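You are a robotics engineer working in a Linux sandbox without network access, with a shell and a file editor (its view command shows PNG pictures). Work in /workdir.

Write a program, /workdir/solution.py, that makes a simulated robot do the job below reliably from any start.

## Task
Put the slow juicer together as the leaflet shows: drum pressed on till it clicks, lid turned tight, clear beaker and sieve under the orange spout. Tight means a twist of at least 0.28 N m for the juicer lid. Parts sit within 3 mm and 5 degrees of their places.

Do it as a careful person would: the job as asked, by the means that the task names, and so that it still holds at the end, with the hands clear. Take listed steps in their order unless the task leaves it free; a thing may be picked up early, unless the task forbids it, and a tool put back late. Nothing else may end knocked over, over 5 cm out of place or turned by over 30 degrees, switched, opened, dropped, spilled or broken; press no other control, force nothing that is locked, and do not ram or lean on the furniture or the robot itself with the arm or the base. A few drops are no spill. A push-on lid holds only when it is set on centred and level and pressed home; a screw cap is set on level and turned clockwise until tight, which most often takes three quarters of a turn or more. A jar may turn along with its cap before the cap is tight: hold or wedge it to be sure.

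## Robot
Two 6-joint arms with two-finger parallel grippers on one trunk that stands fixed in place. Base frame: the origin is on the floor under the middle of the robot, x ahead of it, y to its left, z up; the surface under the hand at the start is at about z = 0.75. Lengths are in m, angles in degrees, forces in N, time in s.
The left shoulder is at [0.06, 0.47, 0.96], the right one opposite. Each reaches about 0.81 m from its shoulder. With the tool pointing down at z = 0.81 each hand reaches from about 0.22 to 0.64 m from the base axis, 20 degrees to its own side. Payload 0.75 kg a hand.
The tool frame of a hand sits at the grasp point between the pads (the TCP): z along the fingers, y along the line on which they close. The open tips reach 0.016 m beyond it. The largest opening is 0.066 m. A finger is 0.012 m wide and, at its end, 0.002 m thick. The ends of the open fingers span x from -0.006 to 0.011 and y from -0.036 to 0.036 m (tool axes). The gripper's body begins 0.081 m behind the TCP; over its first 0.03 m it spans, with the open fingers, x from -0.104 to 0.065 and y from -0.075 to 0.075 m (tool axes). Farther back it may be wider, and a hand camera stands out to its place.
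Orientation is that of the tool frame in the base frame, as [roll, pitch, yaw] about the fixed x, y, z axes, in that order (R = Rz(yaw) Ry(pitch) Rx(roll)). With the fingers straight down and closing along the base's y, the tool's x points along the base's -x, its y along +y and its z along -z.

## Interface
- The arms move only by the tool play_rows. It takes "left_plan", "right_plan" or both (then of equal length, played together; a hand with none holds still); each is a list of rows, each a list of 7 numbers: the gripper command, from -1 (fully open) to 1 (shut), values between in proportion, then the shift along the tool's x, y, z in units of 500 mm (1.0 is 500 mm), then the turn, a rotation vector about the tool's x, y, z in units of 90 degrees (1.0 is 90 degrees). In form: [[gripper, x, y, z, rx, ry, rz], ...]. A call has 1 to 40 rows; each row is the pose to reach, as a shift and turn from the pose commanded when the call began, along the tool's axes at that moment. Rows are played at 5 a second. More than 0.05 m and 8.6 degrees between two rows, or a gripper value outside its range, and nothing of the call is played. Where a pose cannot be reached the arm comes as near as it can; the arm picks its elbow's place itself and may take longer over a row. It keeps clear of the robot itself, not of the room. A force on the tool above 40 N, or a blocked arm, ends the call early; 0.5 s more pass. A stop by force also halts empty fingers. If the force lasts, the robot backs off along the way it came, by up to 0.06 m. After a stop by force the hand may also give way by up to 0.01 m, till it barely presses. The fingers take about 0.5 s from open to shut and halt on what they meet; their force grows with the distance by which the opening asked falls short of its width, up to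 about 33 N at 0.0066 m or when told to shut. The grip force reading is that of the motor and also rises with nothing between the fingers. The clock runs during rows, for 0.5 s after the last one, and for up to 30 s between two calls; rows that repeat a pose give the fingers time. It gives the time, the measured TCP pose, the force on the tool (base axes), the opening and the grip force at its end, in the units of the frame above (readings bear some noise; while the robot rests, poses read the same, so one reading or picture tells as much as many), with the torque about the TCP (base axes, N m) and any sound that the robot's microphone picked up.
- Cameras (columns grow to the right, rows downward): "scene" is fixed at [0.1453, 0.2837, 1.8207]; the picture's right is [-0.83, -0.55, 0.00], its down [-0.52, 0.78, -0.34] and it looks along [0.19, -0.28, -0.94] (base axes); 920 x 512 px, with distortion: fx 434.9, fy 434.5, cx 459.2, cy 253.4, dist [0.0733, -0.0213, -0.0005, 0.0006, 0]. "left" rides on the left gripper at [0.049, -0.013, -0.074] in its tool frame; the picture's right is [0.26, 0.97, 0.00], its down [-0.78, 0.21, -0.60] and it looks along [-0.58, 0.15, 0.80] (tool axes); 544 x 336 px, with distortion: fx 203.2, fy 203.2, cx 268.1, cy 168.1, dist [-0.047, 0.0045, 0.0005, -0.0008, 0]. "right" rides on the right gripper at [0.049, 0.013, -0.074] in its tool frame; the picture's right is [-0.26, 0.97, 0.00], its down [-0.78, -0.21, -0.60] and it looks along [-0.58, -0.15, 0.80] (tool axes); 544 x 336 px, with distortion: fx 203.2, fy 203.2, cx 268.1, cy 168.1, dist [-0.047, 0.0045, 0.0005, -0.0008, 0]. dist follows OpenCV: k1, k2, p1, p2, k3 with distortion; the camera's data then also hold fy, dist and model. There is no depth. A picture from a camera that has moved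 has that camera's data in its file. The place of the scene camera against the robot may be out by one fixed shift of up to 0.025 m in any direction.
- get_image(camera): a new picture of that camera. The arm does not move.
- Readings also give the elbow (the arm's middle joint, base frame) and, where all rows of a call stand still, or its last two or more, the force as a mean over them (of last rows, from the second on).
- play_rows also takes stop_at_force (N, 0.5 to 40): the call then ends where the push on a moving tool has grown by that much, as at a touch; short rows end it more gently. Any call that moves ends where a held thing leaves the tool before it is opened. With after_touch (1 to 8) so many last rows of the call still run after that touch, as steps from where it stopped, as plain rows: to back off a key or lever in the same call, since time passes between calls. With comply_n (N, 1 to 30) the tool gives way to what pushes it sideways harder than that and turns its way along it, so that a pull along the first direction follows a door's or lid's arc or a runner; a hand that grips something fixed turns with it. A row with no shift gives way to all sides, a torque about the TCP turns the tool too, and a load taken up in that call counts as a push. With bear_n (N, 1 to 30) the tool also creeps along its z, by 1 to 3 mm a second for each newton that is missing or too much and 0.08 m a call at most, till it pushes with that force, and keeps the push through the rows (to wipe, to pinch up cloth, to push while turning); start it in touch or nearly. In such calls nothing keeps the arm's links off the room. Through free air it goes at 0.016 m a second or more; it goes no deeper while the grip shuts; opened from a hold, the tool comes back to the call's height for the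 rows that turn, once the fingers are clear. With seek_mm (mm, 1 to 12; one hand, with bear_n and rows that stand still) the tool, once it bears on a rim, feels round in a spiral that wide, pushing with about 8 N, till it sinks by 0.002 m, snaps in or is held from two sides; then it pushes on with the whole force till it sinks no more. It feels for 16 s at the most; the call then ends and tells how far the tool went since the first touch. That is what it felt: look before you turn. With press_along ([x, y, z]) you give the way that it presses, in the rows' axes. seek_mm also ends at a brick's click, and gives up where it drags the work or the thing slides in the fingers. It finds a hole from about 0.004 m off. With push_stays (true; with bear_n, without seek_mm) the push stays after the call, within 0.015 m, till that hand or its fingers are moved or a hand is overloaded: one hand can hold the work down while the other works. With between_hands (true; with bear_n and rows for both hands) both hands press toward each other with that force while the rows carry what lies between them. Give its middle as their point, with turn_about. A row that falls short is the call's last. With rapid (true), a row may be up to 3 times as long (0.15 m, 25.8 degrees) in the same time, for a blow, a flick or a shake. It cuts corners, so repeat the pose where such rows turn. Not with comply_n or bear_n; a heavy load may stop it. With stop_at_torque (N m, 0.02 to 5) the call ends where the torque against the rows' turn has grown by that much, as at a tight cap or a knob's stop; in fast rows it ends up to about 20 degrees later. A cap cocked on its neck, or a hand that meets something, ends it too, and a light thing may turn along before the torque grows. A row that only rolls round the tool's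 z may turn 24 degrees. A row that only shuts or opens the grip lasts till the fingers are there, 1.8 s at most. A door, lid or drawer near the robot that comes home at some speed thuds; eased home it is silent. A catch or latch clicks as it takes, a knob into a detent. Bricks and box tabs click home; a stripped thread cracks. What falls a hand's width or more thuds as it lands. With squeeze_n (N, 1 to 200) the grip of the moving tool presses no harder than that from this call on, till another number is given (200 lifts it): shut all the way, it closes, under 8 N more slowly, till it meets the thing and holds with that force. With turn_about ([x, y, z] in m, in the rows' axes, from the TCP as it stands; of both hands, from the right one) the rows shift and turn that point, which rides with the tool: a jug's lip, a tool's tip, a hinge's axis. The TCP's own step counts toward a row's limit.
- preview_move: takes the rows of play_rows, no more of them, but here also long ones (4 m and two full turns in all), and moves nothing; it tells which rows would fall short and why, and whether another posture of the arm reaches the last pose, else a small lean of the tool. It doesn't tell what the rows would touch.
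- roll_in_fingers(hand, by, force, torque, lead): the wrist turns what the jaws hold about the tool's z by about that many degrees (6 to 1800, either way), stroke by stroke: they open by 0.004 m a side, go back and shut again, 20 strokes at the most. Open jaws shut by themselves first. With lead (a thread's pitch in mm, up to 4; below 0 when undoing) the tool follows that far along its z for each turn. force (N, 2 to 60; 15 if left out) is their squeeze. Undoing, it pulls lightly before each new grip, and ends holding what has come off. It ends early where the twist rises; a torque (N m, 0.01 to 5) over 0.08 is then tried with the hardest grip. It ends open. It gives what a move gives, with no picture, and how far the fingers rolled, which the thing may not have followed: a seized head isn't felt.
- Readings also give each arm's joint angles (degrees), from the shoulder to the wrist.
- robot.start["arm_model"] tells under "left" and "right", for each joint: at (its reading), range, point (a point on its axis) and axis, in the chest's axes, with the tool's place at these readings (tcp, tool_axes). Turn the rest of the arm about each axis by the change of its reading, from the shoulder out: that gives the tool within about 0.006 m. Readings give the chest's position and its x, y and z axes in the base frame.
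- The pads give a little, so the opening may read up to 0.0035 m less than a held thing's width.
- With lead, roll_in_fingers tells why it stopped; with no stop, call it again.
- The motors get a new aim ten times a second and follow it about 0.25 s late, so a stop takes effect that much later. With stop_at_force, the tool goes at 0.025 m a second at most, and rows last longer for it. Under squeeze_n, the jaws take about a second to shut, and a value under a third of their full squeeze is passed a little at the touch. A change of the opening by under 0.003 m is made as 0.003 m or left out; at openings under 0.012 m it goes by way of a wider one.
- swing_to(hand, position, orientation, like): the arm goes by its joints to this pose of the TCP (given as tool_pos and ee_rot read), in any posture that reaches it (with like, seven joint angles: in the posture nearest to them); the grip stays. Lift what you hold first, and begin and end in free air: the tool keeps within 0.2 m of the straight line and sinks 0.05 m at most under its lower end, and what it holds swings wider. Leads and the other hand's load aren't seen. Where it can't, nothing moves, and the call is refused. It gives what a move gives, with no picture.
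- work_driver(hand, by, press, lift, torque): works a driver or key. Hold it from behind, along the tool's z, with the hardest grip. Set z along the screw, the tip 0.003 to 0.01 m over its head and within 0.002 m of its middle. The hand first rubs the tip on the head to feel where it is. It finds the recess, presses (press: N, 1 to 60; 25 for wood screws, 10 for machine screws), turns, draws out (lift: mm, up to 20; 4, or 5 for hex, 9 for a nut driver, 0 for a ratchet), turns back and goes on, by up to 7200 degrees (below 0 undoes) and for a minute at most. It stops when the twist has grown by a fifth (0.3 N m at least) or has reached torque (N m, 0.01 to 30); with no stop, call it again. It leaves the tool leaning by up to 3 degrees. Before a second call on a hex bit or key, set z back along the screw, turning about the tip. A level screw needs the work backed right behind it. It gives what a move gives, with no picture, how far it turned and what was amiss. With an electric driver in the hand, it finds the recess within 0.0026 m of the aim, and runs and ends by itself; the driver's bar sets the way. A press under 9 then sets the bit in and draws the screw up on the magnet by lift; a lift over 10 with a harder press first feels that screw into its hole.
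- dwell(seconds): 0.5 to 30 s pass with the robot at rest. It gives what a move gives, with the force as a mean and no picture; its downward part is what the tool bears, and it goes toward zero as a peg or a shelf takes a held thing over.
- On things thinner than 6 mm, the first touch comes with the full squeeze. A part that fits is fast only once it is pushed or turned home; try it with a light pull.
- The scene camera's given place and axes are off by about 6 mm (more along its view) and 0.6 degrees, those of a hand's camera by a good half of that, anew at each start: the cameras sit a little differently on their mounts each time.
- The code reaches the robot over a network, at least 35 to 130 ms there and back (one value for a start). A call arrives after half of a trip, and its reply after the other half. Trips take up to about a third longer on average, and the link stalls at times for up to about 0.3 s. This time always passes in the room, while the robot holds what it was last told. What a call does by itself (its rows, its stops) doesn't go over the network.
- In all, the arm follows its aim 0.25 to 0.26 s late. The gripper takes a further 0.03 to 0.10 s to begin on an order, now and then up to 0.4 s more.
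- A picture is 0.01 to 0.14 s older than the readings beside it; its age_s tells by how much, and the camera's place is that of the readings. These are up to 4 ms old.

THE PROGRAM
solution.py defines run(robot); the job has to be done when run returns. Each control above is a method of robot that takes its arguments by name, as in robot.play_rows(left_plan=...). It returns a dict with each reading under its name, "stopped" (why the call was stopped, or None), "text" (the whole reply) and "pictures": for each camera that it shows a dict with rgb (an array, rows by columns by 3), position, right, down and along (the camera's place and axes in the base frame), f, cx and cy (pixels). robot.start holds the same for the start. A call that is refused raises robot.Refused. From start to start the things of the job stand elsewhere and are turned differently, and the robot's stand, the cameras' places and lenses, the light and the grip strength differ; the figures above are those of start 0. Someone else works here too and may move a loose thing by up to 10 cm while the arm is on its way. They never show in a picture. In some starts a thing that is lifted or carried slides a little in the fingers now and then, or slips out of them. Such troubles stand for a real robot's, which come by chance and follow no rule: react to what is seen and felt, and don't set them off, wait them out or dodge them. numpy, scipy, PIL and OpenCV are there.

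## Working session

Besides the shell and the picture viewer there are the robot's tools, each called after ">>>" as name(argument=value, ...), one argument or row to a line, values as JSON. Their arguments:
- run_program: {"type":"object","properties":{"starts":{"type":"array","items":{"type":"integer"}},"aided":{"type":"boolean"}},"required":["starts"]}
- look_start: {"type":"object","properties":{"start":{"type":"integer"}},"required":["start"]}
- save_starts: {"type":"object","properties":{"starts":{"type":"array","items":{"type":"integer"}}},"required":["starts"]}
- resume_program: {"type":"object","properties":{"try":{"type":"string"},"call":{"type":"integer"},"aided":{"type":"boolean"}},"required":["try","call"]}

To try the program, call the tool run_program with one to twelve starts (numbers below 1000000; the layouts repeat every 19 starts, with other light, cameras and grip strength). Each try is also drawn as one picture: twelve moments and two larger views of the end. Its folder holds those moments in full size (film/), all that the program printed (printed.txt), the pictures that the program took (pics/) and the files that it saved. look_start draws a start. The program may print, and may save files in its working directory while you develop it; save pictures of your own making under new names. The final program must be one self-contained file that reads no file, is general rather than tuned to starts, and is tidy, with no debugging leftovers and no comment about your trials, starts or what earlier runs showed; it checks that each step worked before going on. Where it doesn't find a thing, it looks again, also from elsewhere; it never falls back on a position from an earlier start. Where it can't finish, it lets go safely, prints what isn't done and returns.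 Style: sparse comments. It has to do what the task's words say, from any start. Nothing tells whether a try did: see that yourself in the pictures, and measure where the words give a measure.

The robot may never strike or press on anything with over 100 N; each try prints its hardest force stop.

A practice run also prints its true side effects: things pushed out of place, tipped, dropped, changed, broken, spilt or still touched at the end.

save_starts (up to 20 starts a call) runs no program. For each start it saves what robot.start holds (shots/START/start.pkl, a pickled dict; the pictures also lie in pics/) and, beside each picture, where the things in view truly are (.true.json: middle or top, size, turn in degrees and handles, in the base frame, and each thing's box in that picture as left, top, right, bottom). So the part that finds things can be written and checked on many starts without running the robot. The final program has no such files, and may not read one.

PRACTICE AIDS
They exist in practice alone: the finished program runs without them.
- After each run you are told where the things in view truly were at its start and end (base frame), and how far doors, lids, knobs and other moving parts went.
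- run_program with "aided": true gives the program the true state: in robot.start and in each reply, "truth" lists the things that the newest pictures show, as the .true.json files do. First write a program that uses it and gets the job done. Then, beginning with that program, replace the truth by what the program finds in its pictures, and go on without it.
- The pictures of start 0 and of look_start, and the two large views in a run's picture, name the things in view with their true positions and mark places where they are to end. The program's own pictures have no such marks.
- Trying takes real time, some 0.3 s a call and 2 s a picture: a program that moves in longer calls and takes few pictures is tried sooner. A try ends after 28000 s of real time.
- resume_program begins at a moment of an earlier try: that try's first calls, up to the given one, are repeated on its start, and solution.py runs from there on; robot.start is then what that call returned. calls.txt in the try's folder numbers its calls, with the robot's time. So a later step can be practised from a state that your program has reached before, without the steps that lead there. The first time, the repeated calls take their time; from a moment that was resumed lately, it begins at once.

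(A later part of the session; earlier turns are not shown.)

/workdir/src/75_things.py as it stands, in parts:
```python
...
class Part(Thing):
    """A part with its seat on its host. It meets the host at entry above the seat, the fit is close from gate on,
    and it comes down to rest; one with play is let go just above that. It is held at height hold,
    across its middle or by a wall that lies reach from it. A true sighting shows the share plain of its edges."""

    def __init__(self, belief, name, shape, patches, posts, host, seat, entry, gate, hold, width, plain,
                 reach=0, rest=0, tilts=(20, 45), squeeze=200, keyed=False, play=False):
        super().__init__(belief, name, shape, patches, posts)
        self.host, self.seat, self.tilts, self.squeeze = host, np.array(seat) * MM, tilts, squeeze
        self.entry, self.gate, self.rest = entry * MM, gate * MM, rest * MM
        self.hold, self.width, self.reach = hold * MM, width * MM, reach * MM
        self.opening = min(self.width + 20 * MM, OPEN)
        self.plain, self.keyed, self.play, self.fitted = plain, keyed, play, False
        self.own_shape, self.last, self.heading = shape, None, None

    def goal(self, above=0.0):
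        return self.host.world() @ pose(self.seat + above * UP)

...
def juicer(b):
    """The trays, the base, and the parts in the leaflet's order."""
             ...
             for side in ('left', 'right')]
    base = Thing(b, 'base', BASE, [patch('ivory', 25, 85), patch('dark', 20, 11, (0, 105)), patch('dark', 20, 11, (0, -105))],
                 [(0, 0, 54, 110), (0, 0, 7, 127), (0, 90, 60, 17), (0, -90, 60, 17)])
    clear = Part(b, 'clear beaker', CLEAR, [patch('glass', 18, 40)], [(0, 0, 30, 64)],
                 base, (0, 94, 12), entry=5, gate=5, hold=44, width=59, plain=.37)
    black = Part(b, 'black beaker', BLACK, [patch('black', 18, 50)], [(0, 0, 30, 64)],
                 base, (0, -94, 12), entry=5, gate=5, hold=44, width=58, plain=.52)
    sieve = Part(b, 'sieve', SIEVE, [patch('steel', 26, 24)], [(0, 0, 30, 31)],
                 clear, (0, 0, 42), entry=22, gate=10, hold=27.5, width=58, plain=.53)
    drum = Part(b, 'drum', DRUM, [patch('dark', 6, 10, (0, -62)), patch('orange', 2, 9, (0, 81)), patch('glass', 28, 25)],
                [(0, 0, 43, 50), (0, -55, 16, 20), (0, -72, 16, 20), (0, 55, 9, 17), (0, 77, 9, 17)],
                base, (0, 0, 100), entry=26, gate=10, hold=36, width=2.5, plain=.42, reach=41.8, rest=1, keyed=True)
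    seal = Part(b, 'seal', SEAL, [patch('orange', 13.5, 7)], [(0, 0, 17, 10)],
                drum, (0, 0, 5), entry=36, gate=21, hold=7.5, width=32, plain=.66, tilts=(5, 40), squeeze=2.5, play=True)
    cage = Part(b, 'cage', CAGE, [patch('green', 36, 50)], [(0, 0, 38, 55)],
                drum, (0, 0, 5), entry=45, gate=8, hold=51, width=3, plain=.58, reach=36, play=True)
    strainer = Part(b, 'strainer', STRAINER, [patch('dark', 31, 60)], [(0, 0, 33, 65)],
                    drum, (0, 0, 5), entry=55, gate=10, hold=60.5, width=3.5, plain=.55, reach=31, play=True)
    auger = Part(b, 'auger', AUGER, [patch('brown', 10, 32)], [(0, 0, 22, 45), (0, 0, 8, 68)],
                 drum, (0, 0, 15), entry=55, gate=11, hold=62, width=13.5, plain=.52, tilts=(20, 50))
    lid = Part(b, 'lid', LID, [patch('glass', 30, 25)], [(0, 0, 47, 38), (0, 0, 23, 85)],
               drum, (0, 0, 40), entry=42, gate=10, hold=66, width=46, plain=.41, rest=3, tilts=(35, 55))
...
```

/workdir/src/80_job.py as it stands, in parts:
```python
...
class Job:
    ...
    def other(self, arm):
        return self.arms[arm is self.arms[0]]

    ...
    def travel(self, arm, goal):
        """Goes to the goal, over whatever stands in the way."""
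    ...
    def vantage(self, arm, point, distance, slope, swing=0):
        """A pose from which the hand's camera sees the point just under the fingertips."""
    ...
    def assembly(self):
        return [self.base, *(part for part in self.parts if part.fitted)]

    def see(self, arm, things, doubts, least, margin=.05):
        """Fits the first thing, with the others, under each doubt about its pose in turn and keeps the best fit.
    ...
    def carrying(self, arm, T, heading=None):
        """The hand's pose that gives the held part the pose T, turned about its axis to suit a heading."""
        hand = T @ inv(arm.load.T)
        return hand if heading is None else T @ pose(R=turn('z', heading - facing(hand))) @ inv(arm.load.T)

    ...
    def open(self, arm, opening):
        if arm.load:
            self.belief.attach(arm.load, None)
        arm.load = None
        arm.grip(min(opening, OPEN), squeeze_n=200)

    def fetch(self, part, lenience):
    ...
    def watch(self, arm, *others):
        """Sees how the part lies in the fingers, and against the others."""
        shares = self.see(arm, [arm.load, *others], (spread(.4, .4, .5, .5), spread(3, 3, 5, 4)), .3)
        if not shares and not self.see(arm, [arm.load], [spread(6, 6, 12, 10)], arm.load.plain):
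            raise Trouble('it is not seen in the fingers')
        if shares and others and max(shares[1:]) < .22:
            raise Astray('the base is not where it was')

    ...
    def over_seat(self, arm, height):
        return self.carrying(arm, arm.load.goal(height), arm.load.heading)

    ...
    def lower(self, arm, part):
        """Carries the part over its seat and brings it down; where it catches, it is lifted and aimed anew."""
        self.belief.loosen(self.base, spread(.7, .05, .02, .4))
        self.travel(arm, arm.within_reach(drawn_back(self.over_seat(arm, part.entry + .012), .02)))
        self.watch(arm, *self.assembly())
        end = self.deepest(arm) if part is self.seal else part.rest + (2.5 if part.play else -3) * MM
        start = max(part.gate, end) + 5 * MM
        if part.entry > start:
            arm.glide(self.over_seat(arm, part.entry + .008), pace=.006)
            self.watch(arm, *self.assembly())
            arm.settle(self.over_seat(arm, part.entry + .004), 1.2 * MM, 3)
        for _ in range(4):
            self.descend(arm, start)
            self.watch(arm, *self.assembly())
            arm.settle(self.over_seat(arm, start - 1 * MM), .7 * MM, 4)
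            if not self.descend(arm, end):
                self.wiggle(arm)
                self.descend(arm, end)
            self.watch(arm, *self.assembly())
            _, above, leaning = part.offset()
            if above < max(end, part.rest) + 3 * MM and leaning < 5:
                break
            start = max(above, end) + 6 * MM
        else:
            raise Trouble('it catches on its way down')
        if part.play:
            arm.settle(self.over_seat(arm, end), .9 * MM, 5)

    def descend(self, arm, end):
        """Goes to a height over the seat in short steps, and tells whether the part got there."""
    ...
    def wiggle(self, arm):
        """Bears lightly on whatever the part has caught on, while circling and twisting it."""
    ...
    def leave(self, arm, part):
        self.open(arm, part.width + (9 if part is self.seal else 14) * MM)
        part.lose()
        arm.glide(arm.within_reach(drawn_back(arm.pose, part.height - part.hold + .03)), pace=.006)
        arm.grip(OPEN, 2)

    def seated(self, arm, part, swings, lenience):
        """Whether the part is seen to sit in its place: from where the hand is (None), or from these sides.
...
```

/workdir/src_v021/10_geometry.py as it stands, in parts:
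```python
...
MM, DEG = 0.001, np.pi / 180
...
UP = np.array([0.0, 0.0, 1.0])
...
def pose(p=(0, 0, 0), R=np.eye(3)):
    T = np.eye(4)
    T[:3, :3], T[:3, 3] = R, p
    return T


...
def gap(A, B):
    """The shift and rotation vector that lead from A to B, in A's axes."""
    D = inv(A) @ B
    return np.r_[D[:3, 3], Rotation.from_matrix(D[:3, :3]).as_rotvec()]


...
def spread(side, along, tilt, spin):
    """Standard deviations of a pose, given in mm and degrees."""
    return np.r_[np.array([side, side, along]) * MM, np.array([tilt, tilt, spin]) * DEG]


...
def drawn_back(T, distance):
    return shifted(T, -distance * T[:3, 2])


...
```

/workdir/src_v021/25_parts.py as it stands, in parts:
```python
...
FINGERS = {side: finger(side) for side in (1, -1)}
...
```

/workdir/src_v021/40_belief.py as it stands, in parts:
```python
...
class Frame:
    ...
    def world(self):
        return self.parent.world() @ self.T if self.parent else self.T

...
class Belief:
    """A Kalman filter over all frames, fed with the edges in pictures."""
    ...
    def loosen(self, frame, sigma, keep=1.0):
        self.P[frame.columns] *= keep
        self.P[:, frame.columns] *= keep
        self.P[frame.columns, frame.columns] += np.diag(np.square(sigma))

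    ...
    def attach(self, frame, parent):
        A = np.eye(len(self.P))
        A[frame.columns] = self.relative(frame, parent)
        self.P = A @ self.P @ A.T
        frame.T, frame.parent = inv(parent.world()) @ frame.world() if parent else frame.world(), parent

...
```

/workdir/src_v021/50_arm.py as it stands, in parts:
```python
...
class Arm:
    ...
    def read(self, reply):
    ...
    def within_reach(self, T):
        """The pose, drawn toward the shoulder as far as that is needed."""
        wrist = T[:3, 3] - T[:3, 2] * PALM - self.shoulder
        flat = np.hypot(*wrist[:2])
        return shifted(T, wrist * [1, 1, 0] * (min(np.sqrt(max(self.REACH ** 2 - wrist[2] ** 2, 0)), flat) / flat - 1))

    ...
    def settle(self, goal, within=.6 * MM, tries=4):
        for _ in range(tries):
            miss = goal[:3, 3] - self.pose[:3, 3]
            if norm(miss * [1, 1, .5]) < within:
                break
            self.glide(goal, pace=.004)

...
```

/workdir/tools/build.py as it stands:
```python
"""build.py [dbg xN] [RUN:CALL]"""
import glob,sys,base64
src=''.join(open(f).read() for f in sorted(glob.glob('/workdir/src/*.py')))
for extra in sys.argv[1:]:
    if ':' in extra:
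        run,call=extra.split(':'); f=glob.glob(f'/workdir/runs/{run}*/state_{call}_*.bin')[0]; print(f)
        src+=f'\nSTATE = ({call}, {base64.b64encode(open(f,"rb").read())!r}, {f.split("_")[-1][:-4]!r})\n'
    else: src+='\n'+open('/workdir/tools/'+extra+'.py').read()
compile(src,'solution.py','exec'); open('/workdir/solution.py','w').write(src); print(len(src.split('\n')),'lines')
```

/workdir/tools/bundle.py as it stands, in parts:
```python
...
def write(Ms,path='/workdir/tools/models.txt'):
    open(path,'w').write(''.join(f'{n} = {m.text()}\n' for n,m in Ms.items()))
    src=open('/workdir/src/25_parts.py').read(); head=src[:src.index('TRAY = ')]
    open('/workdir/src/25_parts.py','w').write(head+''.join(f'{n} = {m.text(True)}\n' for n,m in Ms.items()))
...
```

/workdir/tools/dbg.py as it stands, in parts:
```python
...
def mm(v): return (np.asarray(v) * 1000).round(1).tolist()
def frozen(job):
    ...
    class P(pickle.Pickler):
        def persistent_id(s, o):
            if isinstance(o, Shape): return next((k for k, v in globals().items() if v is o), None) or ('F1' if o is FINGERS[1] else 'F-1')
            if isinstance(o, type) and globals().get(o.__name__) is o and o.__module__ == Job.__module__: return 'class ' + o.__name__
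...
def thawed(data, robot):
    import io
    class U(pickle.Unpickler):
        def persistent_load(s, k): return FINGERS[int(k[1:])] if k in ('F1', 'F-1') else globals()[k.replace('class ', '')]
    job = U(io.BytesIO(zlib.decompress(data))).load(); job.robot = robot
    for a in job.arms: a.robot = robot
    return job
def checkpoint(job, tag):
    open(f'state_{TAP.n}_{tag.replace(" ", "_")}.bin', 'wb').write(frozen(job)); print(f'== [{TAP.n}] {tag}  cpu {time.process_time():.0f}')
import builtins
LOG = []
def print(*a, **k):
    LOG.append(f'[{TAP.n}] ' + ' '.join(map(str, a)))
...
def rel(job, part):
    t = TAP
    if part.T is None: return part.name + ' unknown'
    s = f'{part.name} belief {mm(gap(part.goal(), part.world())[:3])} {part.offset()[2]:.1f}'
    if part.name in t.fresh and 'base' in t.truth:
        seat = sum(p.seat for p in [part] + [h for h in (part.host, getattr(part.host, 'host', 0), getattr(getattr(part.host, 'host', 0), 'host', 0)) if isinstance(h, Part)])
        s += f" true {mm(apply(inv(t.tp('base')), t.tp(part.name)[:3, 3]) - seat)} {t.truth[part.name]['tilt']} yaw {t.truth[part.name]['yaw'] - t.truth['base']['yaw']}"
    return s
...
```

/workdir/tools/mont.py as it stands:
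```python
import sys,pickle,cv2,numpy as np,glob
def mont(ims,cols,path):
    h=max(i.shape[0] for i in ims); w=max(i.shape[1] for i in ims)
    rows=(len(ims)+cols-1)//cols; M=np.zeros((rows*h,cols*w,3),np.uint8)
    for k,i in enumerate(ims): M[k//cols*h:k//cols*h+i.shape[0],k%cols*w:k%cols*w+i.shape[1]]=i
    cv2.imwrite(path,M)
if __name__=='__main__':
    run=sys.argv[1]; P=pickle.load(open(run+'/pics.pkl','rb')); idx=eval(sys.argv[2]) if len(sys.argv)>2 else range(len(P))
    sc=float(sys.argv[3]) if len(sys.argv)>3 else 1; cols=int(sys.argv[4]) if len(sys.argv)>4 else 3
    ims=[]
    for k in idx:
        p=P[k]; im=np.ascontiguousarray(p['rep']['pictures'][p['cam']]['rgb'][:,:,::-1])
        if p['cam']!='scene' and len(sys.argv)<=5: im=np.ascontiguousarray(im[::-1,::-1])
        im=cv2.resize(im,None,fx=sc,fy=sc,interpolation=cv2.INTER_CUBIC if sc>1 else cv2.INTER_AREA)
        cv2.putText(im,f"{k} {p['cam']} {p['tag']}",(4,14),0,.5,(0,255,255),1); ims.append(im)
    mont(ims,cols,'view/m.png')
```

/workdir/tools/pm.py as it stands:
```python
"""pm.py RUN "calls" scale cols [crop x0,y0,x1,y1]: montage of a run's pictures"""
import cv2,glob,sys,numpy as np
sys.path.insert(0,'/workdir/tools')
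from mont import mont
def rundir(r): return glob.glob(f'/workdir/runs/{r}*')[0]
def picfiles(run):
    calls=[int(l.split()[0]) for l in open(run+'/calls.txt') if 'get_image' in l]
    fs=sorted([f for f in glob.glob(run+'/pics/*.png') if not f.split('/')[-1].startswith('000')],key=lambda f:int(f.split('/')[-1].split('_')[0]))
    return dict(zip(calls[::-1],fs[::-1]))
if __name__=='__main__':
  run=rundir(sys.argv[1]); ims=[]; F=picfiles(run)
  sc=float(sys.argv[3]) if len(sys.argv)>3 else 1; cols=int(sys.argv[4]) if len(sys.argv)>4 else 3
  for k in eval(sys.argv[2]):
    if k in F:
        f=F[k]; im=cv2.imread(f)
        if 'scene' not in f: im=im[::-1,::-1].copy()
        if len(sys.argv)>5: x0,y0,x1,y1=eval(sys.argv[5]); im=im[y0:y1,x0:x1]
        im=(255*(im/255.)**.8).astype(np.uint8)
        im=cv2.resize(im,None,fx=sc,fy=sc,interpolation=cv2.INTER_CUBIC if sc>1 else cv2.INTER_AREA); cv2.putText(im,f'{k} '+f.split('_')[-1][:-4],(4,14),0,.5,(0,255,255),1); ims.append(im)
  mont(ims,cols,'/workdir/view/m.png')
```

>>> resume_program(
  try="022_start43",
  call=113,
  aided=true,
)

```text
start 43: the program ran to its end; ended at 243 s after 15 calls; force stops 0; side effects: sj sieve is still touched; picture: runs/024_start43/film.png
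truly, at the start (base frame, m): slow juicer base middle [0.55, 0.005, 0.813], turned -90.0 degrees; green wiper cage middle [0.499, 0.208, 0.781], turned -90.0 degrees; clear juice beaker middle [0.387, 0.414, 0.786], turned -90.0 degrees; froth sieve middle [0.387, 0.32, 0.769], turned -90.0 degrees; orange seal middle [0.387, 0.238, 0.759], turned -90.0 degrees; cone strainer middle [0.496, -0.321, 0.786], turned -90.0 degrees; black pulp beaker middle [0.496, -0.415, 0.786], turned -90.0 degrees; brown auger middle [0.378, -0.205, 0.788], turned -90.0 degrees; cream feed cone middle [0.384, -0.297, 0.771], turned -90.0 degrees; black pusher middle [0.384, -0.391, 0.79], turned -90.0 degrees; juicing drum middle [0.499, 0.365, 0.779], turned -90.0 degrees; juicer lid middle [0.49, -0.211, 0.796], turned -90.0 degrees; left juicer tray middle [0.445, 0.31, 0.756], turned -90.0 degrees; right juicer tray middle [0.44, -0.305, 0.756], turned -90.0 degrees; juicer leaflet middle [0.755, 0.005, 0.883], turned -90.0 degrees
truly, at the end (base frame, m): slow juicer base middle [0.421, 0.007, 0.813], turned -84.0 degrees; green wiper cage middle [0.499, 0.208, 0.781], turned -90.0 degrees; clear juice beaker middle [0.412, 0.1, 0.794], turned -110.0 degrees; froth sieve middle [0.405, 0.103, 0.871], turned -94.0 degrees; orange seal middle [0.387, 0.238, 0.759], turned -90.0 degrees; cone strainer middle [0.496, -0.321, 0.786], turned -90.0 degrees; black pulp beaker middle [0.431, -0.086, 0.794], turned -40.0 degrees; brown auger middle [0.378, -0.205, 0.788], turned -90.0 degrees; cream feed cone middle [0.384, -0.297, 0.771], turned -90.0 degrees; black pusher middle [0.384, -0.391, 0.79], turned -90.0 degrees; juicing drum middle [0.499, 0.365, 0.779], turned -90.0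 degrees; juicer lid middle [0.49, -0.211, 0.796], turned -90.0 degrees; left juicer tray middle [0.445, 0.31, 0.756], turned -90.0 degrees; juicer leaflet middle [0.755, 0.005, 0.883], turned -90.0 degrees; mug middle [0.62, 0.395, 0.797], turned 110.0 degrees; opened yoghurt bottle middle [0.765, 0.3, 0.799], turned 80.0 degrees
[128] VIEW (inf, 160, 45, 0.19)
[128] CRASH Traceback (most recent call last):
  File "solution.py", line 1611, in run
    if STATE: tap.first = STATE[0]; resume(thawed(base64.b64decode(STATE[1]), tap), STATE[2])
```

```bash
cd /workdir; cat > tools/x5.py <<'E'

def mount(job, part):
    arm = job.fetch(part, 0)
    T = job.carrying(arm, pose([.27, .06, 1.0]), -60)
    job.travel(arm, T); job.watch(arm)
    o = job.other(arm)
    for slope, d in ((85, .15), (100, .15)):
        job.travel(o, job.vantage(o, part.place + .02 * UP, d, slope, 0)); job.see(o, [part], [spread(6, 6, 3, 3)], .1)
    raise SystemError
Job.mount = mount
E
python3 tools/build.py dbg x5 022_start43:113
```

```text
/workdir/runs/022_start43/state_113_before_sieve.bin
1629 lines
```

>>> resume_program(
  try="022_start43",
  call=113,
)

```text
start 43: the program ran to its end; ended at 255 s after 20 calls; force stops 0; side effects: sj sieve is still touched; picture: runs/025_start43/film.png
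truly, at the start (base frame, m): slow juicer base middle [0.55, 0.005, 0.813], turned -90.0 degrees; green wiper cage middle [0.499, 0.208, 0.781], turned -90.0 degrees; clear juice beaker middle [0.387, 0.414, 0.786], turned -90.0 degrees; froth sieve middle [0.387, 0.32, 0.769], turned -90.0 degrees; orange seal middle [0.387, 0.238, 0.759], turned -90.0 degrees; cone strainer middle [0.496, -0.321, 0.786], turned -90.0 degrees; black pulp beaker middle [0.496, -0.415, 0.786], turned -90.0 degrees; brown auger middle [0.378, -0.205, 0.788], turned -90.0 degrees; cream feed cone middle [0.384, -0.297, 0.771], turned -90.0 degrees; black pusher middle [0.384, -0.391, 0.79], turned -90.0 degrees; juicing drum middle [0.499, 0.365, 0.779], turned -90.0 degrees; juicer lid middle [0.49, -0.211, 0.796], turned -90.0 degrees; left juicer tray middle [0.445, 0.31, 0.756], turned -90.0 degrees; right juicer tray middle [0.44, -0.305, 0.756], turned -90.0 degrees; juicer leaflet middle [0.755, 0.005, 0.883], turned -90.0 degrees
truly, at the end (base frame, m): slow juicer base middle [0.421, 0.007, 0.813], turned -84.0 degrees; green wiper cage middle [0.499, 0.208, 0.781], turned -90.0 degrees; clear juice beaker middle [0.412, 0.1, 0.794], turned -110.0 degrees; froth sieve middle [0.265, 0.057, 1.015], turned -101.0 degrees; orange seal middle [0.387, 0.238, 0.759], turned -90.0 degrees; cone strainer middle [0.496, -0.321, 0.786], turned -90.0 degrees; black pulp beaker middle [0.431, -0.086, 0.794], turned -40.0 degrees; brown auger middle [0.378, -0.205, 0.788], turned -90.0 degrees; cream feed cone middle [0.384, -0.297, 0.771], turned -90.0 degrees; black pusher middle [0.384, -0.391, 0.79], turned -90.0 degrees; juicing drum middle [0.499, 0.365, 0.779], turned -90.0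 degrees; juicer lid middle [0.49, -0.211, 0.796], turned -90.0 degrees; left juicer tray middle [0.445, 0.31, 0.756], turned -90.0 degrees
[133] CRASH Traceback (most recent call last):
  File "solution.py", line 1611, in run
    if STATE: tap.first = STATE[0]; resume(thawed(base64.b64decode(STATE[1]), tap), STATE[2])
```

```bash
cd /workdir; tail -12 runs/025*/log.txt | cut -c1-150; python3 tools/pm.py 025 "range(126,140)" 2.2 2 "(110,40,430,336)"
```

```text
[133]    fit sieve 0.80 d15.8
[133] CRASH Traceback (most recent call last):
  File "solution.py", line 1611, in run
    if STATE: tap.first = STATE[0]; resume(thawed(base64.b64decode(STATE[1]), tap), STATE[2])
                                    ~~~~~~^^^^^^^^^^^^^^^^^^^^^^^^^^^^^^^^^^^^^^^^^^^^^^^^^^^
  File "solution.py", line 1606, in resume
    if not part.fitted: job.mount(part)
                        ~~~~~~~~~^^^^^^
  File "solution.py", line 1625, in mount
    raise SystemError
SystemError
```

View /workdir/view/m.png

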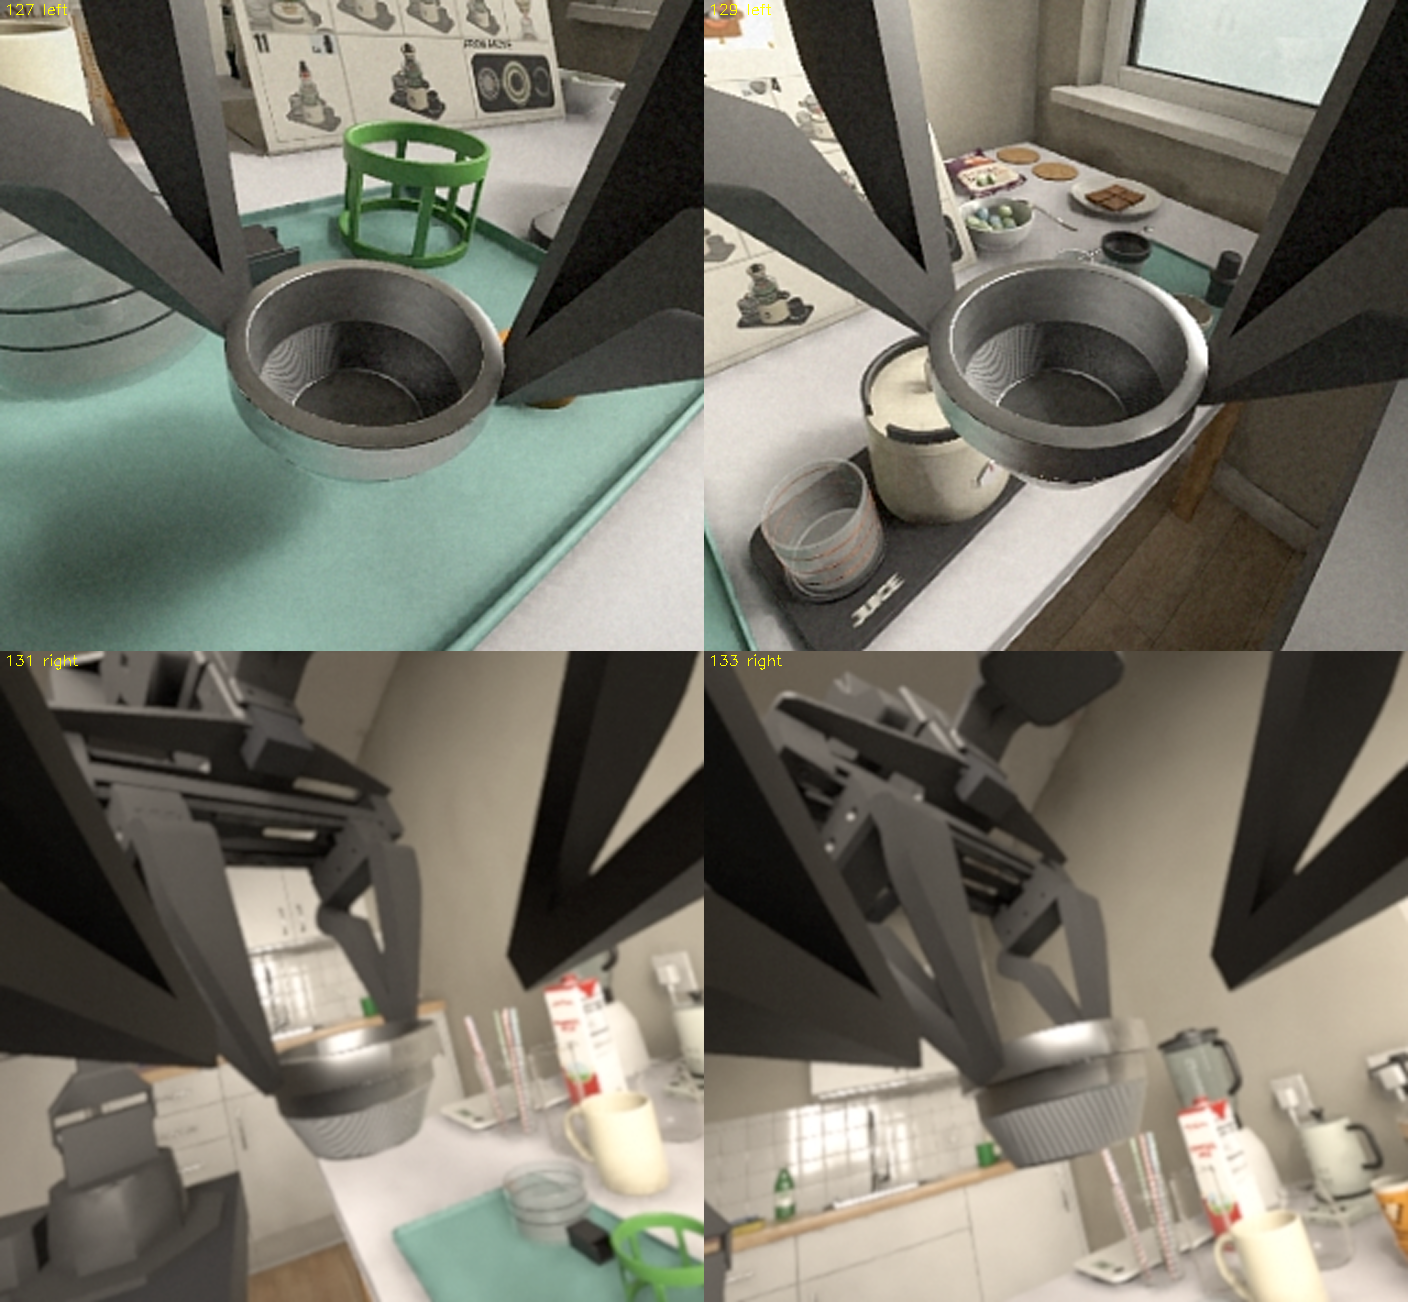

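```bash
cd /workdir; cat > tools/x5.py <<'E'

def mount(job, part):
    seat = part.seat.copy()
    for k, (dx, dy, dh, h) in enumerate([(0,0,0,9),(0,0,5,9),(0,0,10,9),(0,0,-5,9),(1.5,0,0,10),(-1.5,0,0,10),(0,1.5,0,10),(0,-1.5,0,10),(2,-2,5,12),(-2,2,5,12),(2,2,5,12),(-2,-2,5,12)]):
        arm = job.fetch(part, 0); part.heading += dh
        if k == 0: job.travel(arm, arm.within_reach(drawn_back(job.over_seat(arm, part.entry + .012), .02)))
        job.belief.loosen(part.host, spread(.7, .1, .1, .1))
        job.watch(arm, *job.assembly())
        part.seat = seat + np.array([dx, dy, 0]) * MM
        job.descend(arm, (h + 5) * MM); job.watch(arm, *job.assembly())
        arm.settle(job.over_seat(arm, h * MM), .7 * MM, 4); o1 = mm(gap(part.goal(), part.world())[:3])
        part.seat = seat
        job.leave(arm, part); ok = job.seated(arm, part, (None,), 0)
        print('TRIAL', dx, dy, dh, h, o1, ok, rel(job, part), '| beaker', rel(job, part.host).split('true')[-1])
        if part.T is not None: job.belief.attach(part, None)
    raise SystemError
Job.mount = mount
E
python3 tools/build.py dbg x5 022_start43:113
```

```text
/workdir/runs/022_start43/state_113_before_sieve.bin
1636 lines
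```

>>> resume_program(
  try="022_start43",
  call=113,
  aided=true,
)

```text
start 43: the program ran to its end; ended at 262 s after 27 calls; force stops 0; side effects: none; picture: runs/026_start43/film.png
truly, at the start (base frame, m): slow juicer base middle [0.55, 0.005, 0.813], turned -90.0 degrees; green wiper cage middle [0.499, 0.208, 0.781], turned -90.0 degrees; clear juice beaker middle [0.387, 0.414, 0.786], turned -90.0 degrees; froth sieve middle [0.387, 0.32, 0.769], turned -90.0 degrees; orange seal middle [0.387, 0.238, 0.759], turned -90.0 degrees; cone strainer middle [0.496, -0.321, 0.786], turned -90.0 degrees; black pulp beaker middle [0.496, -0.415, 0.786], turned -90.0 degrees; brown auger middle [0.378, -0.205, 0.788], turned -90.0 degrees; cream feed cone middle [0.384, -0.297, 0.771], turned -90.0 degrees; black pusher middle [0.384, -0.391, 0.79], turned -90.0 degrees; juicing drum middle [0.499, 0.365, 0.779], turned -90.0 degrees; juicer lid middle [0.49, -0.211, 0.796], turned -90.0 degrees; left juicer tray middle [0.445, 0.31, 0.756], turned -90.0 degrees; right juicer tray middle [0.44, -0.305, 0.756], turned -90.0 degrees; juicer leaflet middle [0.755, 0.005, 0.883], turned -90.0 degrees
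truly, at the end (base frame, m): slow juicer base middle [0.421, 0.007, 0.813], turned -84.0 degrees; green wiper cage middle [0.499, 0.208, 0.781], turned -90.0 degrees; clear juice beaker middle [0.412, 0.1, 0.794], turned -110.0 degrees; froth sieve middle [0.412, 0.1, 0.819], turned -90.0 degrees; orange seal middle [0.387, 0.238, 0.759], turned -90.0 degrees; cone strainer middle [0.496, -0.321, 0.786], turned -90.0 degrees; black pulp beaker middle [0.431, -0.086, 0.794], turned -40.0 degrees; brown auger middle [0.378, -0.205, 0.788], turned -90.0 degrees; cream feed cone middle [0.384, -0.297, 0.771], turned -90.0 degrees; black pusher middle [0.384, -0.391, 0.79], turned -90.0 degrees; juicing drum middle [0.499, 0.365, 0.779], turned -90.0 degrees; juicer lid middle [0.49, -0.211, 0.796], turned -90.0 degrees; left juicer tray middle [0.445, 0.31, 0.756], turned -90.0 degrees; juicer leaflet middle [0.755, 0.005, 0.883], turned -90.0 degrees; mug middle [0.62, 0.395, 0.797], turned 110.0 degrees; opened yoghurt bottle middle [0.765, 0.3, 0.799], turned 80.0 degrees
[140] CRASH Traceback (most recent call last):
  File "solution.py", line 1611, in run
    if STATE: tap.first = STATE[0]; resume(thawed(base64.b64decode(STATE[1]), tap), STATE[2])
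```

```bash
cd /workdir; tail -8 runs/026*/log.txt | cut -c1-150; sed -i 's/job.seated(arm, part, (None,), 0)/job.seated(arm, part, (None,), 0)/' tools/x5.py; grep -n "def g(job" -A4 tools/dbg.py | head; grep -n "wrap('seated'" tools/dbg.py
```

```text
  File "solution.py", line 1302, in leave
    part.lose()
    ~~~~~~~~~^^
  File "solution.py", line 860, in lose
    self.last, self.T, self.shape = self.place, None, self.own_shape
                                                      ^^^^^^^^^^^^^^
AttributeError: 'Part' object has no attribute 'own_shape'

104:    def g(job, *a, **k):
105-        if before: before(job, *a)
106-        r = f(job, *a, **k)
107-        if after: after(job, r, *a)
108-        return r
111:wrap('seated', lambda job, r, arm, part, *a: print('  SEATED' if r else '  NOT SEATED', rel(job, part)))
```

```bash
cd /workdir; python3 - <<'E'
s=open('tools/dbg.py').read()
s=s.replace("""    for a in job.arms: a.robot = robot
    return job""","""    for a in job.arms: a.robot = robot
    t, b, p = juicer(Belief())
    for old, new in zip(job.things, [*t, b, *p]):
        for k, v in vars(new).items():
            if not hasattr(old, k) or k not in ('T', 'parent', 'columns', 'fitted', 'last', 'heading', 'host', 'shape', 'bearer'): setattr(old, k, v)
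    return job""")
s=s.replace("""            if isinstance(o, Shape): return""","""            if isinstance(o, Shape) and (o in FINGERS.values() or any(v is o for v in globals().values())): return""")
open('tools/dbg.py','w').write(s)
E
python3 tools/build.py dbg x5 022_start43:113
```

```text
/workdir/runs/022_start43/state_113_before_sieve.bin
1640 lines
```

>>> resume_program(
  try="022_start43",
  call=113,
  aided=true,
)

```text
start 43: the program ran to its end; ended at 597 s after 261 calls; force stops 0; side effects: none; picture: runs/027_start43/film.png
truly, at the start (base frame, m): slow juicer base middle [0.55, 0.005, 0.813], turned -90.0 degrees; green wiper cage middle [0.499, 0.208, 0.781], turned -90.0 degrees; clear juice beaker middle [0.387, 0.414, 0.786], turned -90.0 degrees; froth sieve middle [0.387, 0.32, 0.769], turned -90.0 degrees; orange seal middle [0.387, 0.238, 0.759], turned -90.0 degrees; cone strainer middle [0.496, -0.321, 0.786], turned -90.0 degrees; black pulp beaker middle [0.496, -0.415, 0.786], turned -90.0 degrees; brown auger middle [0.378, -0.205, 0.788], turned -90.0 degrees; cream feed cone middle [0.384, -0.297, 0.771], turned -90.0 degrees; black pusher middle [0.384, -0.391, 0.79], turned -90.0 degrees; juicing drum middle [0.499, 0.365, 0.779], turned -90.0 degrees; juicer lid middle [0.49, -0.211, 0.796], turned -90.0 degrees; left juicer tray middle [0.445, 0.31, 0.756], turned -90.0 degrees; right juicer tray middle [0.44, -0.305, 0.756], turned -90.0 degrees; juicer leaflet middle [0.755, 0.005, 0.883], turned -90.0 degrees
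truly, at the end (base frame, m): slow juicer base middle [0.421, 0.007, 0.813], turned -84.0 degrees; green wiper cage middle [0.499, 0.208, 0.781], turned -90.0 degrees; clear juice beaker middle [0.411, 0.1, 0.794], turned -111.0 degrees; froth sieve middle [0.412, 0.101, 0.819], turned -46.0 degrees; orange seal middle [0.387, 0.238, 0.759], turned -90.0 degrees; cone strainer middle [0.496, -0.321, 0.786], turned -90.0 degrees; black pulp beaker middle [0.431, -0.086, 0.794], turned -40.0 degrees; brown auger middle [0.378, -0.205, 0.788], turned -90.0 degrees; cream feed cone middle [0.384, -0.297, 0.771], turned -90.0 degrees; black pusher middle [0.384, -0.391, 0.79], turned -90.0 degrees; juicing drum middle [0.499, 0.365, 0.779], turned -90.0 degrees; juicer lid middle [0.49, -0.211, 0.796], turned -90.0 degrees; left juicer tray middle [0.445, 0.31, 0.756], turned -90.0 degrees; juicer leaflet middle [0.755, 0.005, 0.883], turned -90.0 degrees; mug middle [0.62, 0.395, 0.797], turned 110.0 degrees; opened yoghurt bottle middle [0.765, 0.3, 0.799], turned 80.0 degrees
[139] TRIAL 0 0 0 9 [-0.4, 0.1, 9.0] True sieve belief [-0.2, 0.2, 0.0] 0.2 true [0.8, -0.6, 0.0] 0 yaw -8.0 | beaker  [0.8, -0.6, 0.0] 0 yaw -26.0
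[160] TRIAL 0 0 5 9 [0.5, -1.5, 10.1] True sieve belief [-0.1, 0.4, -0.0] 0.1 true [-0.1, 0.5, 0.0] 0 yaw -4.0 | beaker  [-0.2, -0.5, 0.0] 0 yaw -26.0
[178] TRIAL 0 0 10 9 [-0.0, -0.4, 8.1] True sieve belief [-0.3, -0.2, -0.2] 0.2 true [-0.1, 0.5, 0.0] 0 yaw 6.0 | beaker  [-0.1, 0.5, 0.0] 0 yaw -27.0
[197] TRIAL 0 0 -5 9 [-0.2, 0.6, 9.1] True sieve belief [-0.3, 0.8, -0.3] 0.3 true [-0.0, 1.5, 0.0] 0 yaw 1.0 | beaker  [-0.1, 0.5, 0.0] 0 yaw -27.0
[218] TRIAL 1.5 0 0 10 [-0.2, -0.3, 9.2] True sieve belief [0.3, -0.1, -0.5] 0.3 true [0.9, 0.4, 0.0] 0 yaw 11.0 | beaker  [0.9, 0.4, 0.0] 0 yaw -26.0
[239] TRIAL -1.5 0 0 10 [0.4, 0.0, 10.4] True sieve belief [0.4, -0.0, -0.4] 0.3 true [0.9, 0.4, 0.0] 0 yaw 17.0 | beaker  [-0.1, 0.5, 0.0] 0 yaw -27.0
[261] TRIAL 0 1.5 0 10 [-0.3, 0.5, 10.2] True sieve belief [-0.0, -0.4, -0.3] 0.1 true [0.8, -0.6, 0.0] 0 yaw 17.0 | beaker  [-0.1, 0.5, 0.0] 0 yaw -27.0
[287] TRIAL 0 -1.5 0 10 [0.3, -0.2, 10.6] True sieve belief [-0.1, 0.3, -0.2] 0.2 true [-0.2, -0.5, 0.0] 0 yaw 16.0 | beaker  [-0.2, -0.5, 0.0] 0 yaw -28.0
[308] TRIAL 2 -2 5 12 [-0.3, -0.1, 10.8] True sieve belief [0.3, -0.4, -0.0] 0.3 true [0.8, -0.6, 0.0] 0 yaw 24.0 | beaker  [-0.1, 0.5, 0.0] 0 yaw -27.0
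[331] TRIAL -2 2 5 12 [0.3, 0.8, 12.6] True sieve belief [-0.3, -0.2, -0.3] 0.4 true [-0.1, 0.5, 0.0] 0 yaw 30.0 | beaker  [-0.1, 0.5, 0.0] 0 yaw -27.0
[354] TRIAL 2 2 5 12 [-0.8, 0.0, 12.7] True sieve belief [-0.1, 0.3, -0.3] 0.1 true [0.9, 0.4, 0.0] 0 yaw 34.0 | beaker  [0.9, 0.4, 0.0] 0 yaw -27.0
[374] TRIAL -2 -2 5 12 [0.1, 0.2, 11.1] True sieve belief [0.4, 0.8, -0.3] 0.2 true [0.9, 0.4, 0.0] 0 yaw 38.0 | beaker  [-0.2, -0.5, 0.0] 0 yaw -27.0
[374] CRASH Traceback (most recent call last):
  File "solution.py", line 1615, in run
    if STATE: tap.first = STATE[0]; resume(thawed(base64.b64decode(STATE[1]), tap), STATE[2])
```

```bash
cd /workdir; python3 - <<'E'
def sub(f,a,b):
    s=open(f).read(); assert s.count(a)==1,(f,a,s.count(a)); open(f,'w').write(s.replace(a,b))
f='src/75_things.py'
sub(f,"and it comes down to rest; one with play is let go just above that.","and it comes down to rest; it is let go drop above that.")
sub(f,"keyed=False, play=False):","keyed=False, drop=-3):")
sub(f,"self.entry, self.gate, self.rest = entry * MM, gate * MM, rest * MM","self.entry, self.gate, self.rest, self.drop = entry * MM, gate * MM, rest * MM, drop * MM")
sub(f,"self.plain, self.keyed, self.play, self.fitted = plain, keyed, play, False","self.plain, self.keyed, self.fitted = plain, keyed, False")
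sub(f,"hold=27.5, width=58, plain=.53)","hold=27.5, width=58, plain=.53, drop=10.5)")
s=open(f).read().replace('play=True','drop=2.5'); open(f,'w').write(s)
f='src/80_job.py'
sub(f,"part.rest + (2.5 if part.play else -3) * MM","part.rest + part.drop")
sub(f,"if part.play:","if part.drop > 0:")
E
cat > tools/x5.py <<'E'

def mount(job, part):
    arm = job.fetch(part, 0)
    job.travel(arm, arm.within_reach(drawn_back(job.over_seat(arm, part.entry + .012), .02)))
    job.watch(arm, *job.assembly())
    seat, h0 = part.seat.copy(), part.heading
    for k, (dx, dy) in enumerate([(0,0),(1.5,0),(-1.5,0),(0,1.5),(0,-1.5),(2.5,0),(-2.5,0),(0,2.5),(0,-2.5),(2,2),(-2,-2),(2,-2),(-2,2)]):
        part.seat = seat + np.array([dx, dy, 0]) * MM
        job.descend(arm, part.gate + 5 * MM); job.watch(arm, *job.assembly())
        arm.settle(job.over_seat(arm, part.gate + 4 * MM), .7 * MM, 4)
        ok = job.descend(arm, -3 * MM); o1 = mm(gap(part.goal(), part.world())[:3]); ok2 = None
        if not ok:
            job.wiggle(arm); ok2 = job.descend(arm, -3 * MM)
        job.watch(arm, *job.assembly())
        print('TRIAL', dx, dy, ok, o1, ok2, rel(job, part).split('belief')[-1], 'tilt', round(np.arccos(-arm.pose[2,2]) / DEG))
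    raise SystemError
Job.mount = mount
E
ls runs/022_start43/*.bin; python3 tools/build.py dbg x5 022_start43:$(ls runs/022_start43/*black*.bin | sed 's/.*state_\([0-9]*\)_.*/\1/')
```

```text
runs/022_start43/state_113_before_sieve.bin
runs/022_start43/state_16_found.bin
runs/022_start43/state_218_before_drum.bin
runs/022_start43/state_253_before_seal.bin
runs/022_start43/state_294_before_cage.bin
runs/022_start43/state_333_before_strainer.bin
runs/022_start43/state_373_before_auger.bin
runs/022_start43/state_405_before_lid.bin
runs/022_start43/state_471_before_feed_cone.bin
runs/022_start43/state_500_before_pusher.bin
runs/022_start43/state_60_before_clear_beaker.bin
runs/022_start43/state_86_before_black_beaker.bin
/workdir/runs/022_start43/state_86_before_black_beaker.bin
1640 lines
```

>>> resume_program(
  try="022_start43",
  call=86,
  aided=true,
)

```text
start 43: the program ran to its end; ended at 399 s after 135 calls; force stops 0; side effects: sj pulp is still touched; picture: runs/028_start43/film.png
truly, at the start (base frame, m): slow juicer base middle [0.55, 0.005, 0.813], turned -90.0 degrees; green wiper cage middle [0.499, 0.208, 0.781], turned -90.0 degrees; clear juice beaker middle [0.387, 0.414, 0.786], turned -90.0 degrees; froth sieve middle [0.387, 0.32, 0.769], turned -90.0 degrees; orange seal middle [0.387, 0.238, 0.759], turned -90.0 degrees; cone strainer middle [0.496, -0.321, 0.786], turned -90.0 degrees; black pulp beaker middle [0.496, -0.415, 0.786], turned -90.0 degrees; brown auger middle [0.378, -0.205, 0.788], turned -90.0 degrees; cream feed cone middle [0.384, -0.297, 0.771], turned -90.0 degrees; black pusher middle [0.384, -0.391, 0.79], turned -90.0 degrees; juicing drum middle [0.499, 0.365, 0.779], turned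 -90.0 degrees; juicer lid middle [0.49, -0.211, 0.796], turned -90.0 degrees; left juicer tray middle [0.445, 0.31, 0.756], turned -90.0 degrees; right juicer tray middle [0.44, -0.305, 0.756], turned -90.0 degrees; juicer leaflet middle [0.755, 0.005, 0.883], turned -90.0 degrees
truly, at the end (base frame, m): slow juicer base middle [0.421, 0.007, 0.813], turned -84.0 degrees; green wiper cage middle [0.499, 0.208, 0.781], turned -90.0 degrees; clear juice beaker middle [0.412, 0.1, 0.794], turned -110.0 degrees; froth sieve middle [0.387, 0.32, 0.769], turned -90.0 degrees; orange seal middle [0.387, 0.238, 0.759], turned -90.0 degrees; cone strainer middle [0.496, -0.321, 0.786], turned -90.0 degrees; black pulp beaker middle [0.43, -0.085, 0.795], turned -45.0 degrees; brown auger middle [0.378, -0.205, 0.788], turned -90.0 degrees; cream feed cone middle [0.384, -0.297, 0.771], turned -90.0 degrees; black pusher middle [0.384, -0.391, 0.79], turned -90.0 degrees; juicing drum middle [0.499, 0.365, 0.779], turned -90.0 degrees; juicer lid middle [0.49, -0.211, 0.796], turned -90.0 degrees; right juicer tray middle [0.44, -0.305, 0.756], turned -90.0 degrees; bar spoon middle [0.575, -0.36, 0.754], turned 88.0 degrees; green ice cream ball middle [0.681, -0.238, 0.779], turned -50.0 degrees; blue ice cream ball middle [0.663, -0.27, 0.779], turned -10.0 degrees
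[113] TRIAL 0 0 True [1.2, 0.9, 1.0] None  [0.7, 0.4, 1.2] 0.8 true [0.2, 0.5, 0.0] 0 yaw 44.0 tilt 21
[123] TRIAL 1.5 0 False [1.0, 1.9, 5.5] True  [-0.7, -0.3, 2.1] 2.9 true [-0.3, 0.4, 0.0] 2 yaw 42.0 tilt 22
[129] TRIAL -1.5 0 True [2.7, 1.0, 1.2] None  [2.2, 0.4, 0.9] 0.4 true [1.7, 0.5, 0.0] 0 yaw 43.0 tilt 25
[137] TRIAL 0 1.5 False [5.9, 5.0, 6.5] False  [1.7, -0.7, 4.1] 0.7 true [0.2, -1.0, 3.0] 1 yaw 42.0 tilt 26
[148] TRIAL 0 -1.5 False [0.9, 2.2, 3.7] True  [0.6, 0.6, 1.0] 0.8 true [0.1, 1.0, 0.0] 0 yaw 41.0 tilt 26
[157] TRIAL 2.5 0 False [2.4, 2.9, 6.5] True  [-1.4, 0.2, 2.5] 2.4 true [-1.2, 1.4, 0.0] 2 yaw 41.0 tilt 27
[167] TRIAL -2.5 0 True [3.7, 0.7, 1.1] None  [2.8, -0.4, 1.0] 0.7 true [2.7, 0.5, 0.0] 0 yaw 41.0 tilt 31
[179] TRIAL 0 2.5 False [2.9, 0.7, 5.9] True  [0.5, -2.5, 0.8] 1.2 true [0.2, -2.0, 0.0] 1 yaw 41.0 tilt 32
[186] TRIAL 0 -2.5 True [0.8, 2.5, 0.6] None  [0.3, 1.7, 0.5] 0.2 true [0.1, 2.0, 0.0] 1 yaw 41.0 tilt 34
[196] TRIAL 2 2 False [3.3, 3.3, 5.8] True  [-1.2, -2.5, 1.3] 1.2 true [-0.8, -1.6, 1.0] 1 yaw 41.0 tilt 33
[203] TRIAL -2 -2 True [1.0, 0.6, 0.6] None  [0.8, -0.2, 0.4] 0.1 true [1.0, 0.6, 0.0] 0 yaw 40.0 tilt 35
[212] TRIAL 2 -2 False [0.4, 2.4, 4.5] True  [-1.6, 0.9, 0.3] 0.9 true [-1.8, 2.5, 0.0] 1 yaw 40.0 tilt 35
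[221] TRIAL -2 2 False [3.6, -1.1, 4.2] True  [1.4, -2.6, 1.0] 1.5 true [1.3, -0.4, 0.0] 1 yaw 39.0 tilt 36
[221] CRASH Traceback (most recent call last):
  File "solution.py", line 1615, in run
    if STATE: tap.first = STATE[0]; resume(thawed(base64.b64decode(STATE[1]), tap), STATE[2])
```

```bash
cd /workdir; python3 tools/build.py dbg x5 022_start43:471
```

```text
/workdir/runs/022_start43/state_471_before_feed_cone.bin
1640 lines
```

>>> resume_program(
  try="022_start43",
  call=471,
  aided=true,
)

```text
start 43: the program ran to its end; ended at 992 s after 72 calls; force stops 0; side effects: sj funnel is still touched; picture: runs/029_start43/film.png
truly, at the start (base frame, m): slow juicer base middle [0.55, 0.005, 0.813], turned -90.0 degrees; green wiper cage middle [0.499, 0.208, 0.781], turned -90.0 degrees; clear juice beaker middle [0.387, 0.414, 0.786], turned -90.0 degrees; froth sieve middle [0.387, 0.32, 0.769], turned -90.0 degrees; orange seal middle [0.387, 0.238, 0.759], turned -90.0 degrees; cone strainer middle [0.496, -0.321, 0.786], turned -90.0 degrees; black pulp beaker middle [0.496, -0.415, 0.786], turned -90.0 degrees; brown auger middle [0.378, -0.205, 0.788], turned -90.0 degrees; cream feed cone middle [0.384, -0.297, 0.771], turned -90.0 degrees; black pusher middle [0.384, -0.391, 0.79], turned -90.0 degrees; juicing drum middle [0.499, 0.365, 0.779], turned -90.0 degrees; juicer lid middle [0.49, -0.211, 0.796], turned -90.0 degrees; left juicer tray middle [0.445, 0.31, 0.756], turned -90.0 degrees; right juicer tray middle [0.44, -0.305, 0.756], turned -90.0 degrees; juicer leaflet middle [0.755, 0.005, 0.883], turned -90.0 degrees
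truly, at the end (base frame, m): slow juicer base middle [0.421, 0.007, 0.813], turned -84.0 degrees; green wiper cage middle [0.421, 0.006, 0.883], turned -107.0 degrees; clear juice beaker middle [0.412, 0.099, 0.794], turned -112.0 degrees; froth sieve middle [0.412, 0.099, 0.819], turned -125.0 degrees; orange seal middle [0.422, 0.007, 0.86], turned -116.0 degrees; cone strainer middle [0.422, 0.006, 0.888], turned -55.0 degrees; black pulp beaker middle [0.431, -0.086, 0.794], turned -40.0 degrees; brown auger middle [0.421, 0.006, 0.9], turned -81.0 degrees; cream feed cone middle [0.422, 0.006, 0.981], turned -29.0 degrees; black pusher middle [0.384, -0.391, 0.79], turned -90.0 degrees; juicing drum middle [0.421, 0.008, 0.875], turned -84.0 degrees; juicer lid middle [0.421, 0.007, 0.932], turned 180.0 degrees; juicer leaflet middle [0.755, 0.005, 0.883], turned -90.0 degrees; left juicer tray middle [0.445, 0.31, 0.756], turned -90.0 degrees; right juicer tray middle [0.44, -0.305, 0.756], turned -90.0 degrees; green ice cream ball middle [0.681, -0.238, 0.779], turned -50.0 degrees
[499] TRIAL 0 0 False [0.4, 0.5, 11.3] False  [0.8, 0.4, 10.4] 5.4 true [0.9, -1.1, 8.0] 5 yaw 48.0 tilt 24
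[510] TRIAL 1.5 0 False [1.1, 0.6, 11.3] False  [1.8, 1.3, 11.1] 2.0 true [2.6, 0.6, 11.0] 1 yaw 48.0 tilt 20
[517] TRIAL -1.5 0 False [2.1, 2.1, 15.9] False  [1.8, -0.4, 9.6] 0.8 true [2.5, -0.1, 10.0] 1 yaw 48.0 tilt 19
[531] TRIAL 0 1.5 False [-0.5, -0.7, 11.3] True  [-0.6, -1.4, -0.5] 0.5 true [-0.0, -1.5, -0.0] 1 yaw 54.0 tilt 18
[543] TRIAL 0 -1.5 True [-0.8, -0.3, 0.3] None  [-0.0, 0.8, 0.5] 2.6 true [0.9, 0.4, -0.0] 2 yaw 55.0 tilt 18
[543] CRASH Traceback (most recent call last):
  File "solution.py", line 1615, in run
    if STATE: tap.first = STATE[0]; resume(thawed(base64.b64decode(STATE[1]), tap), STATE[2])
```

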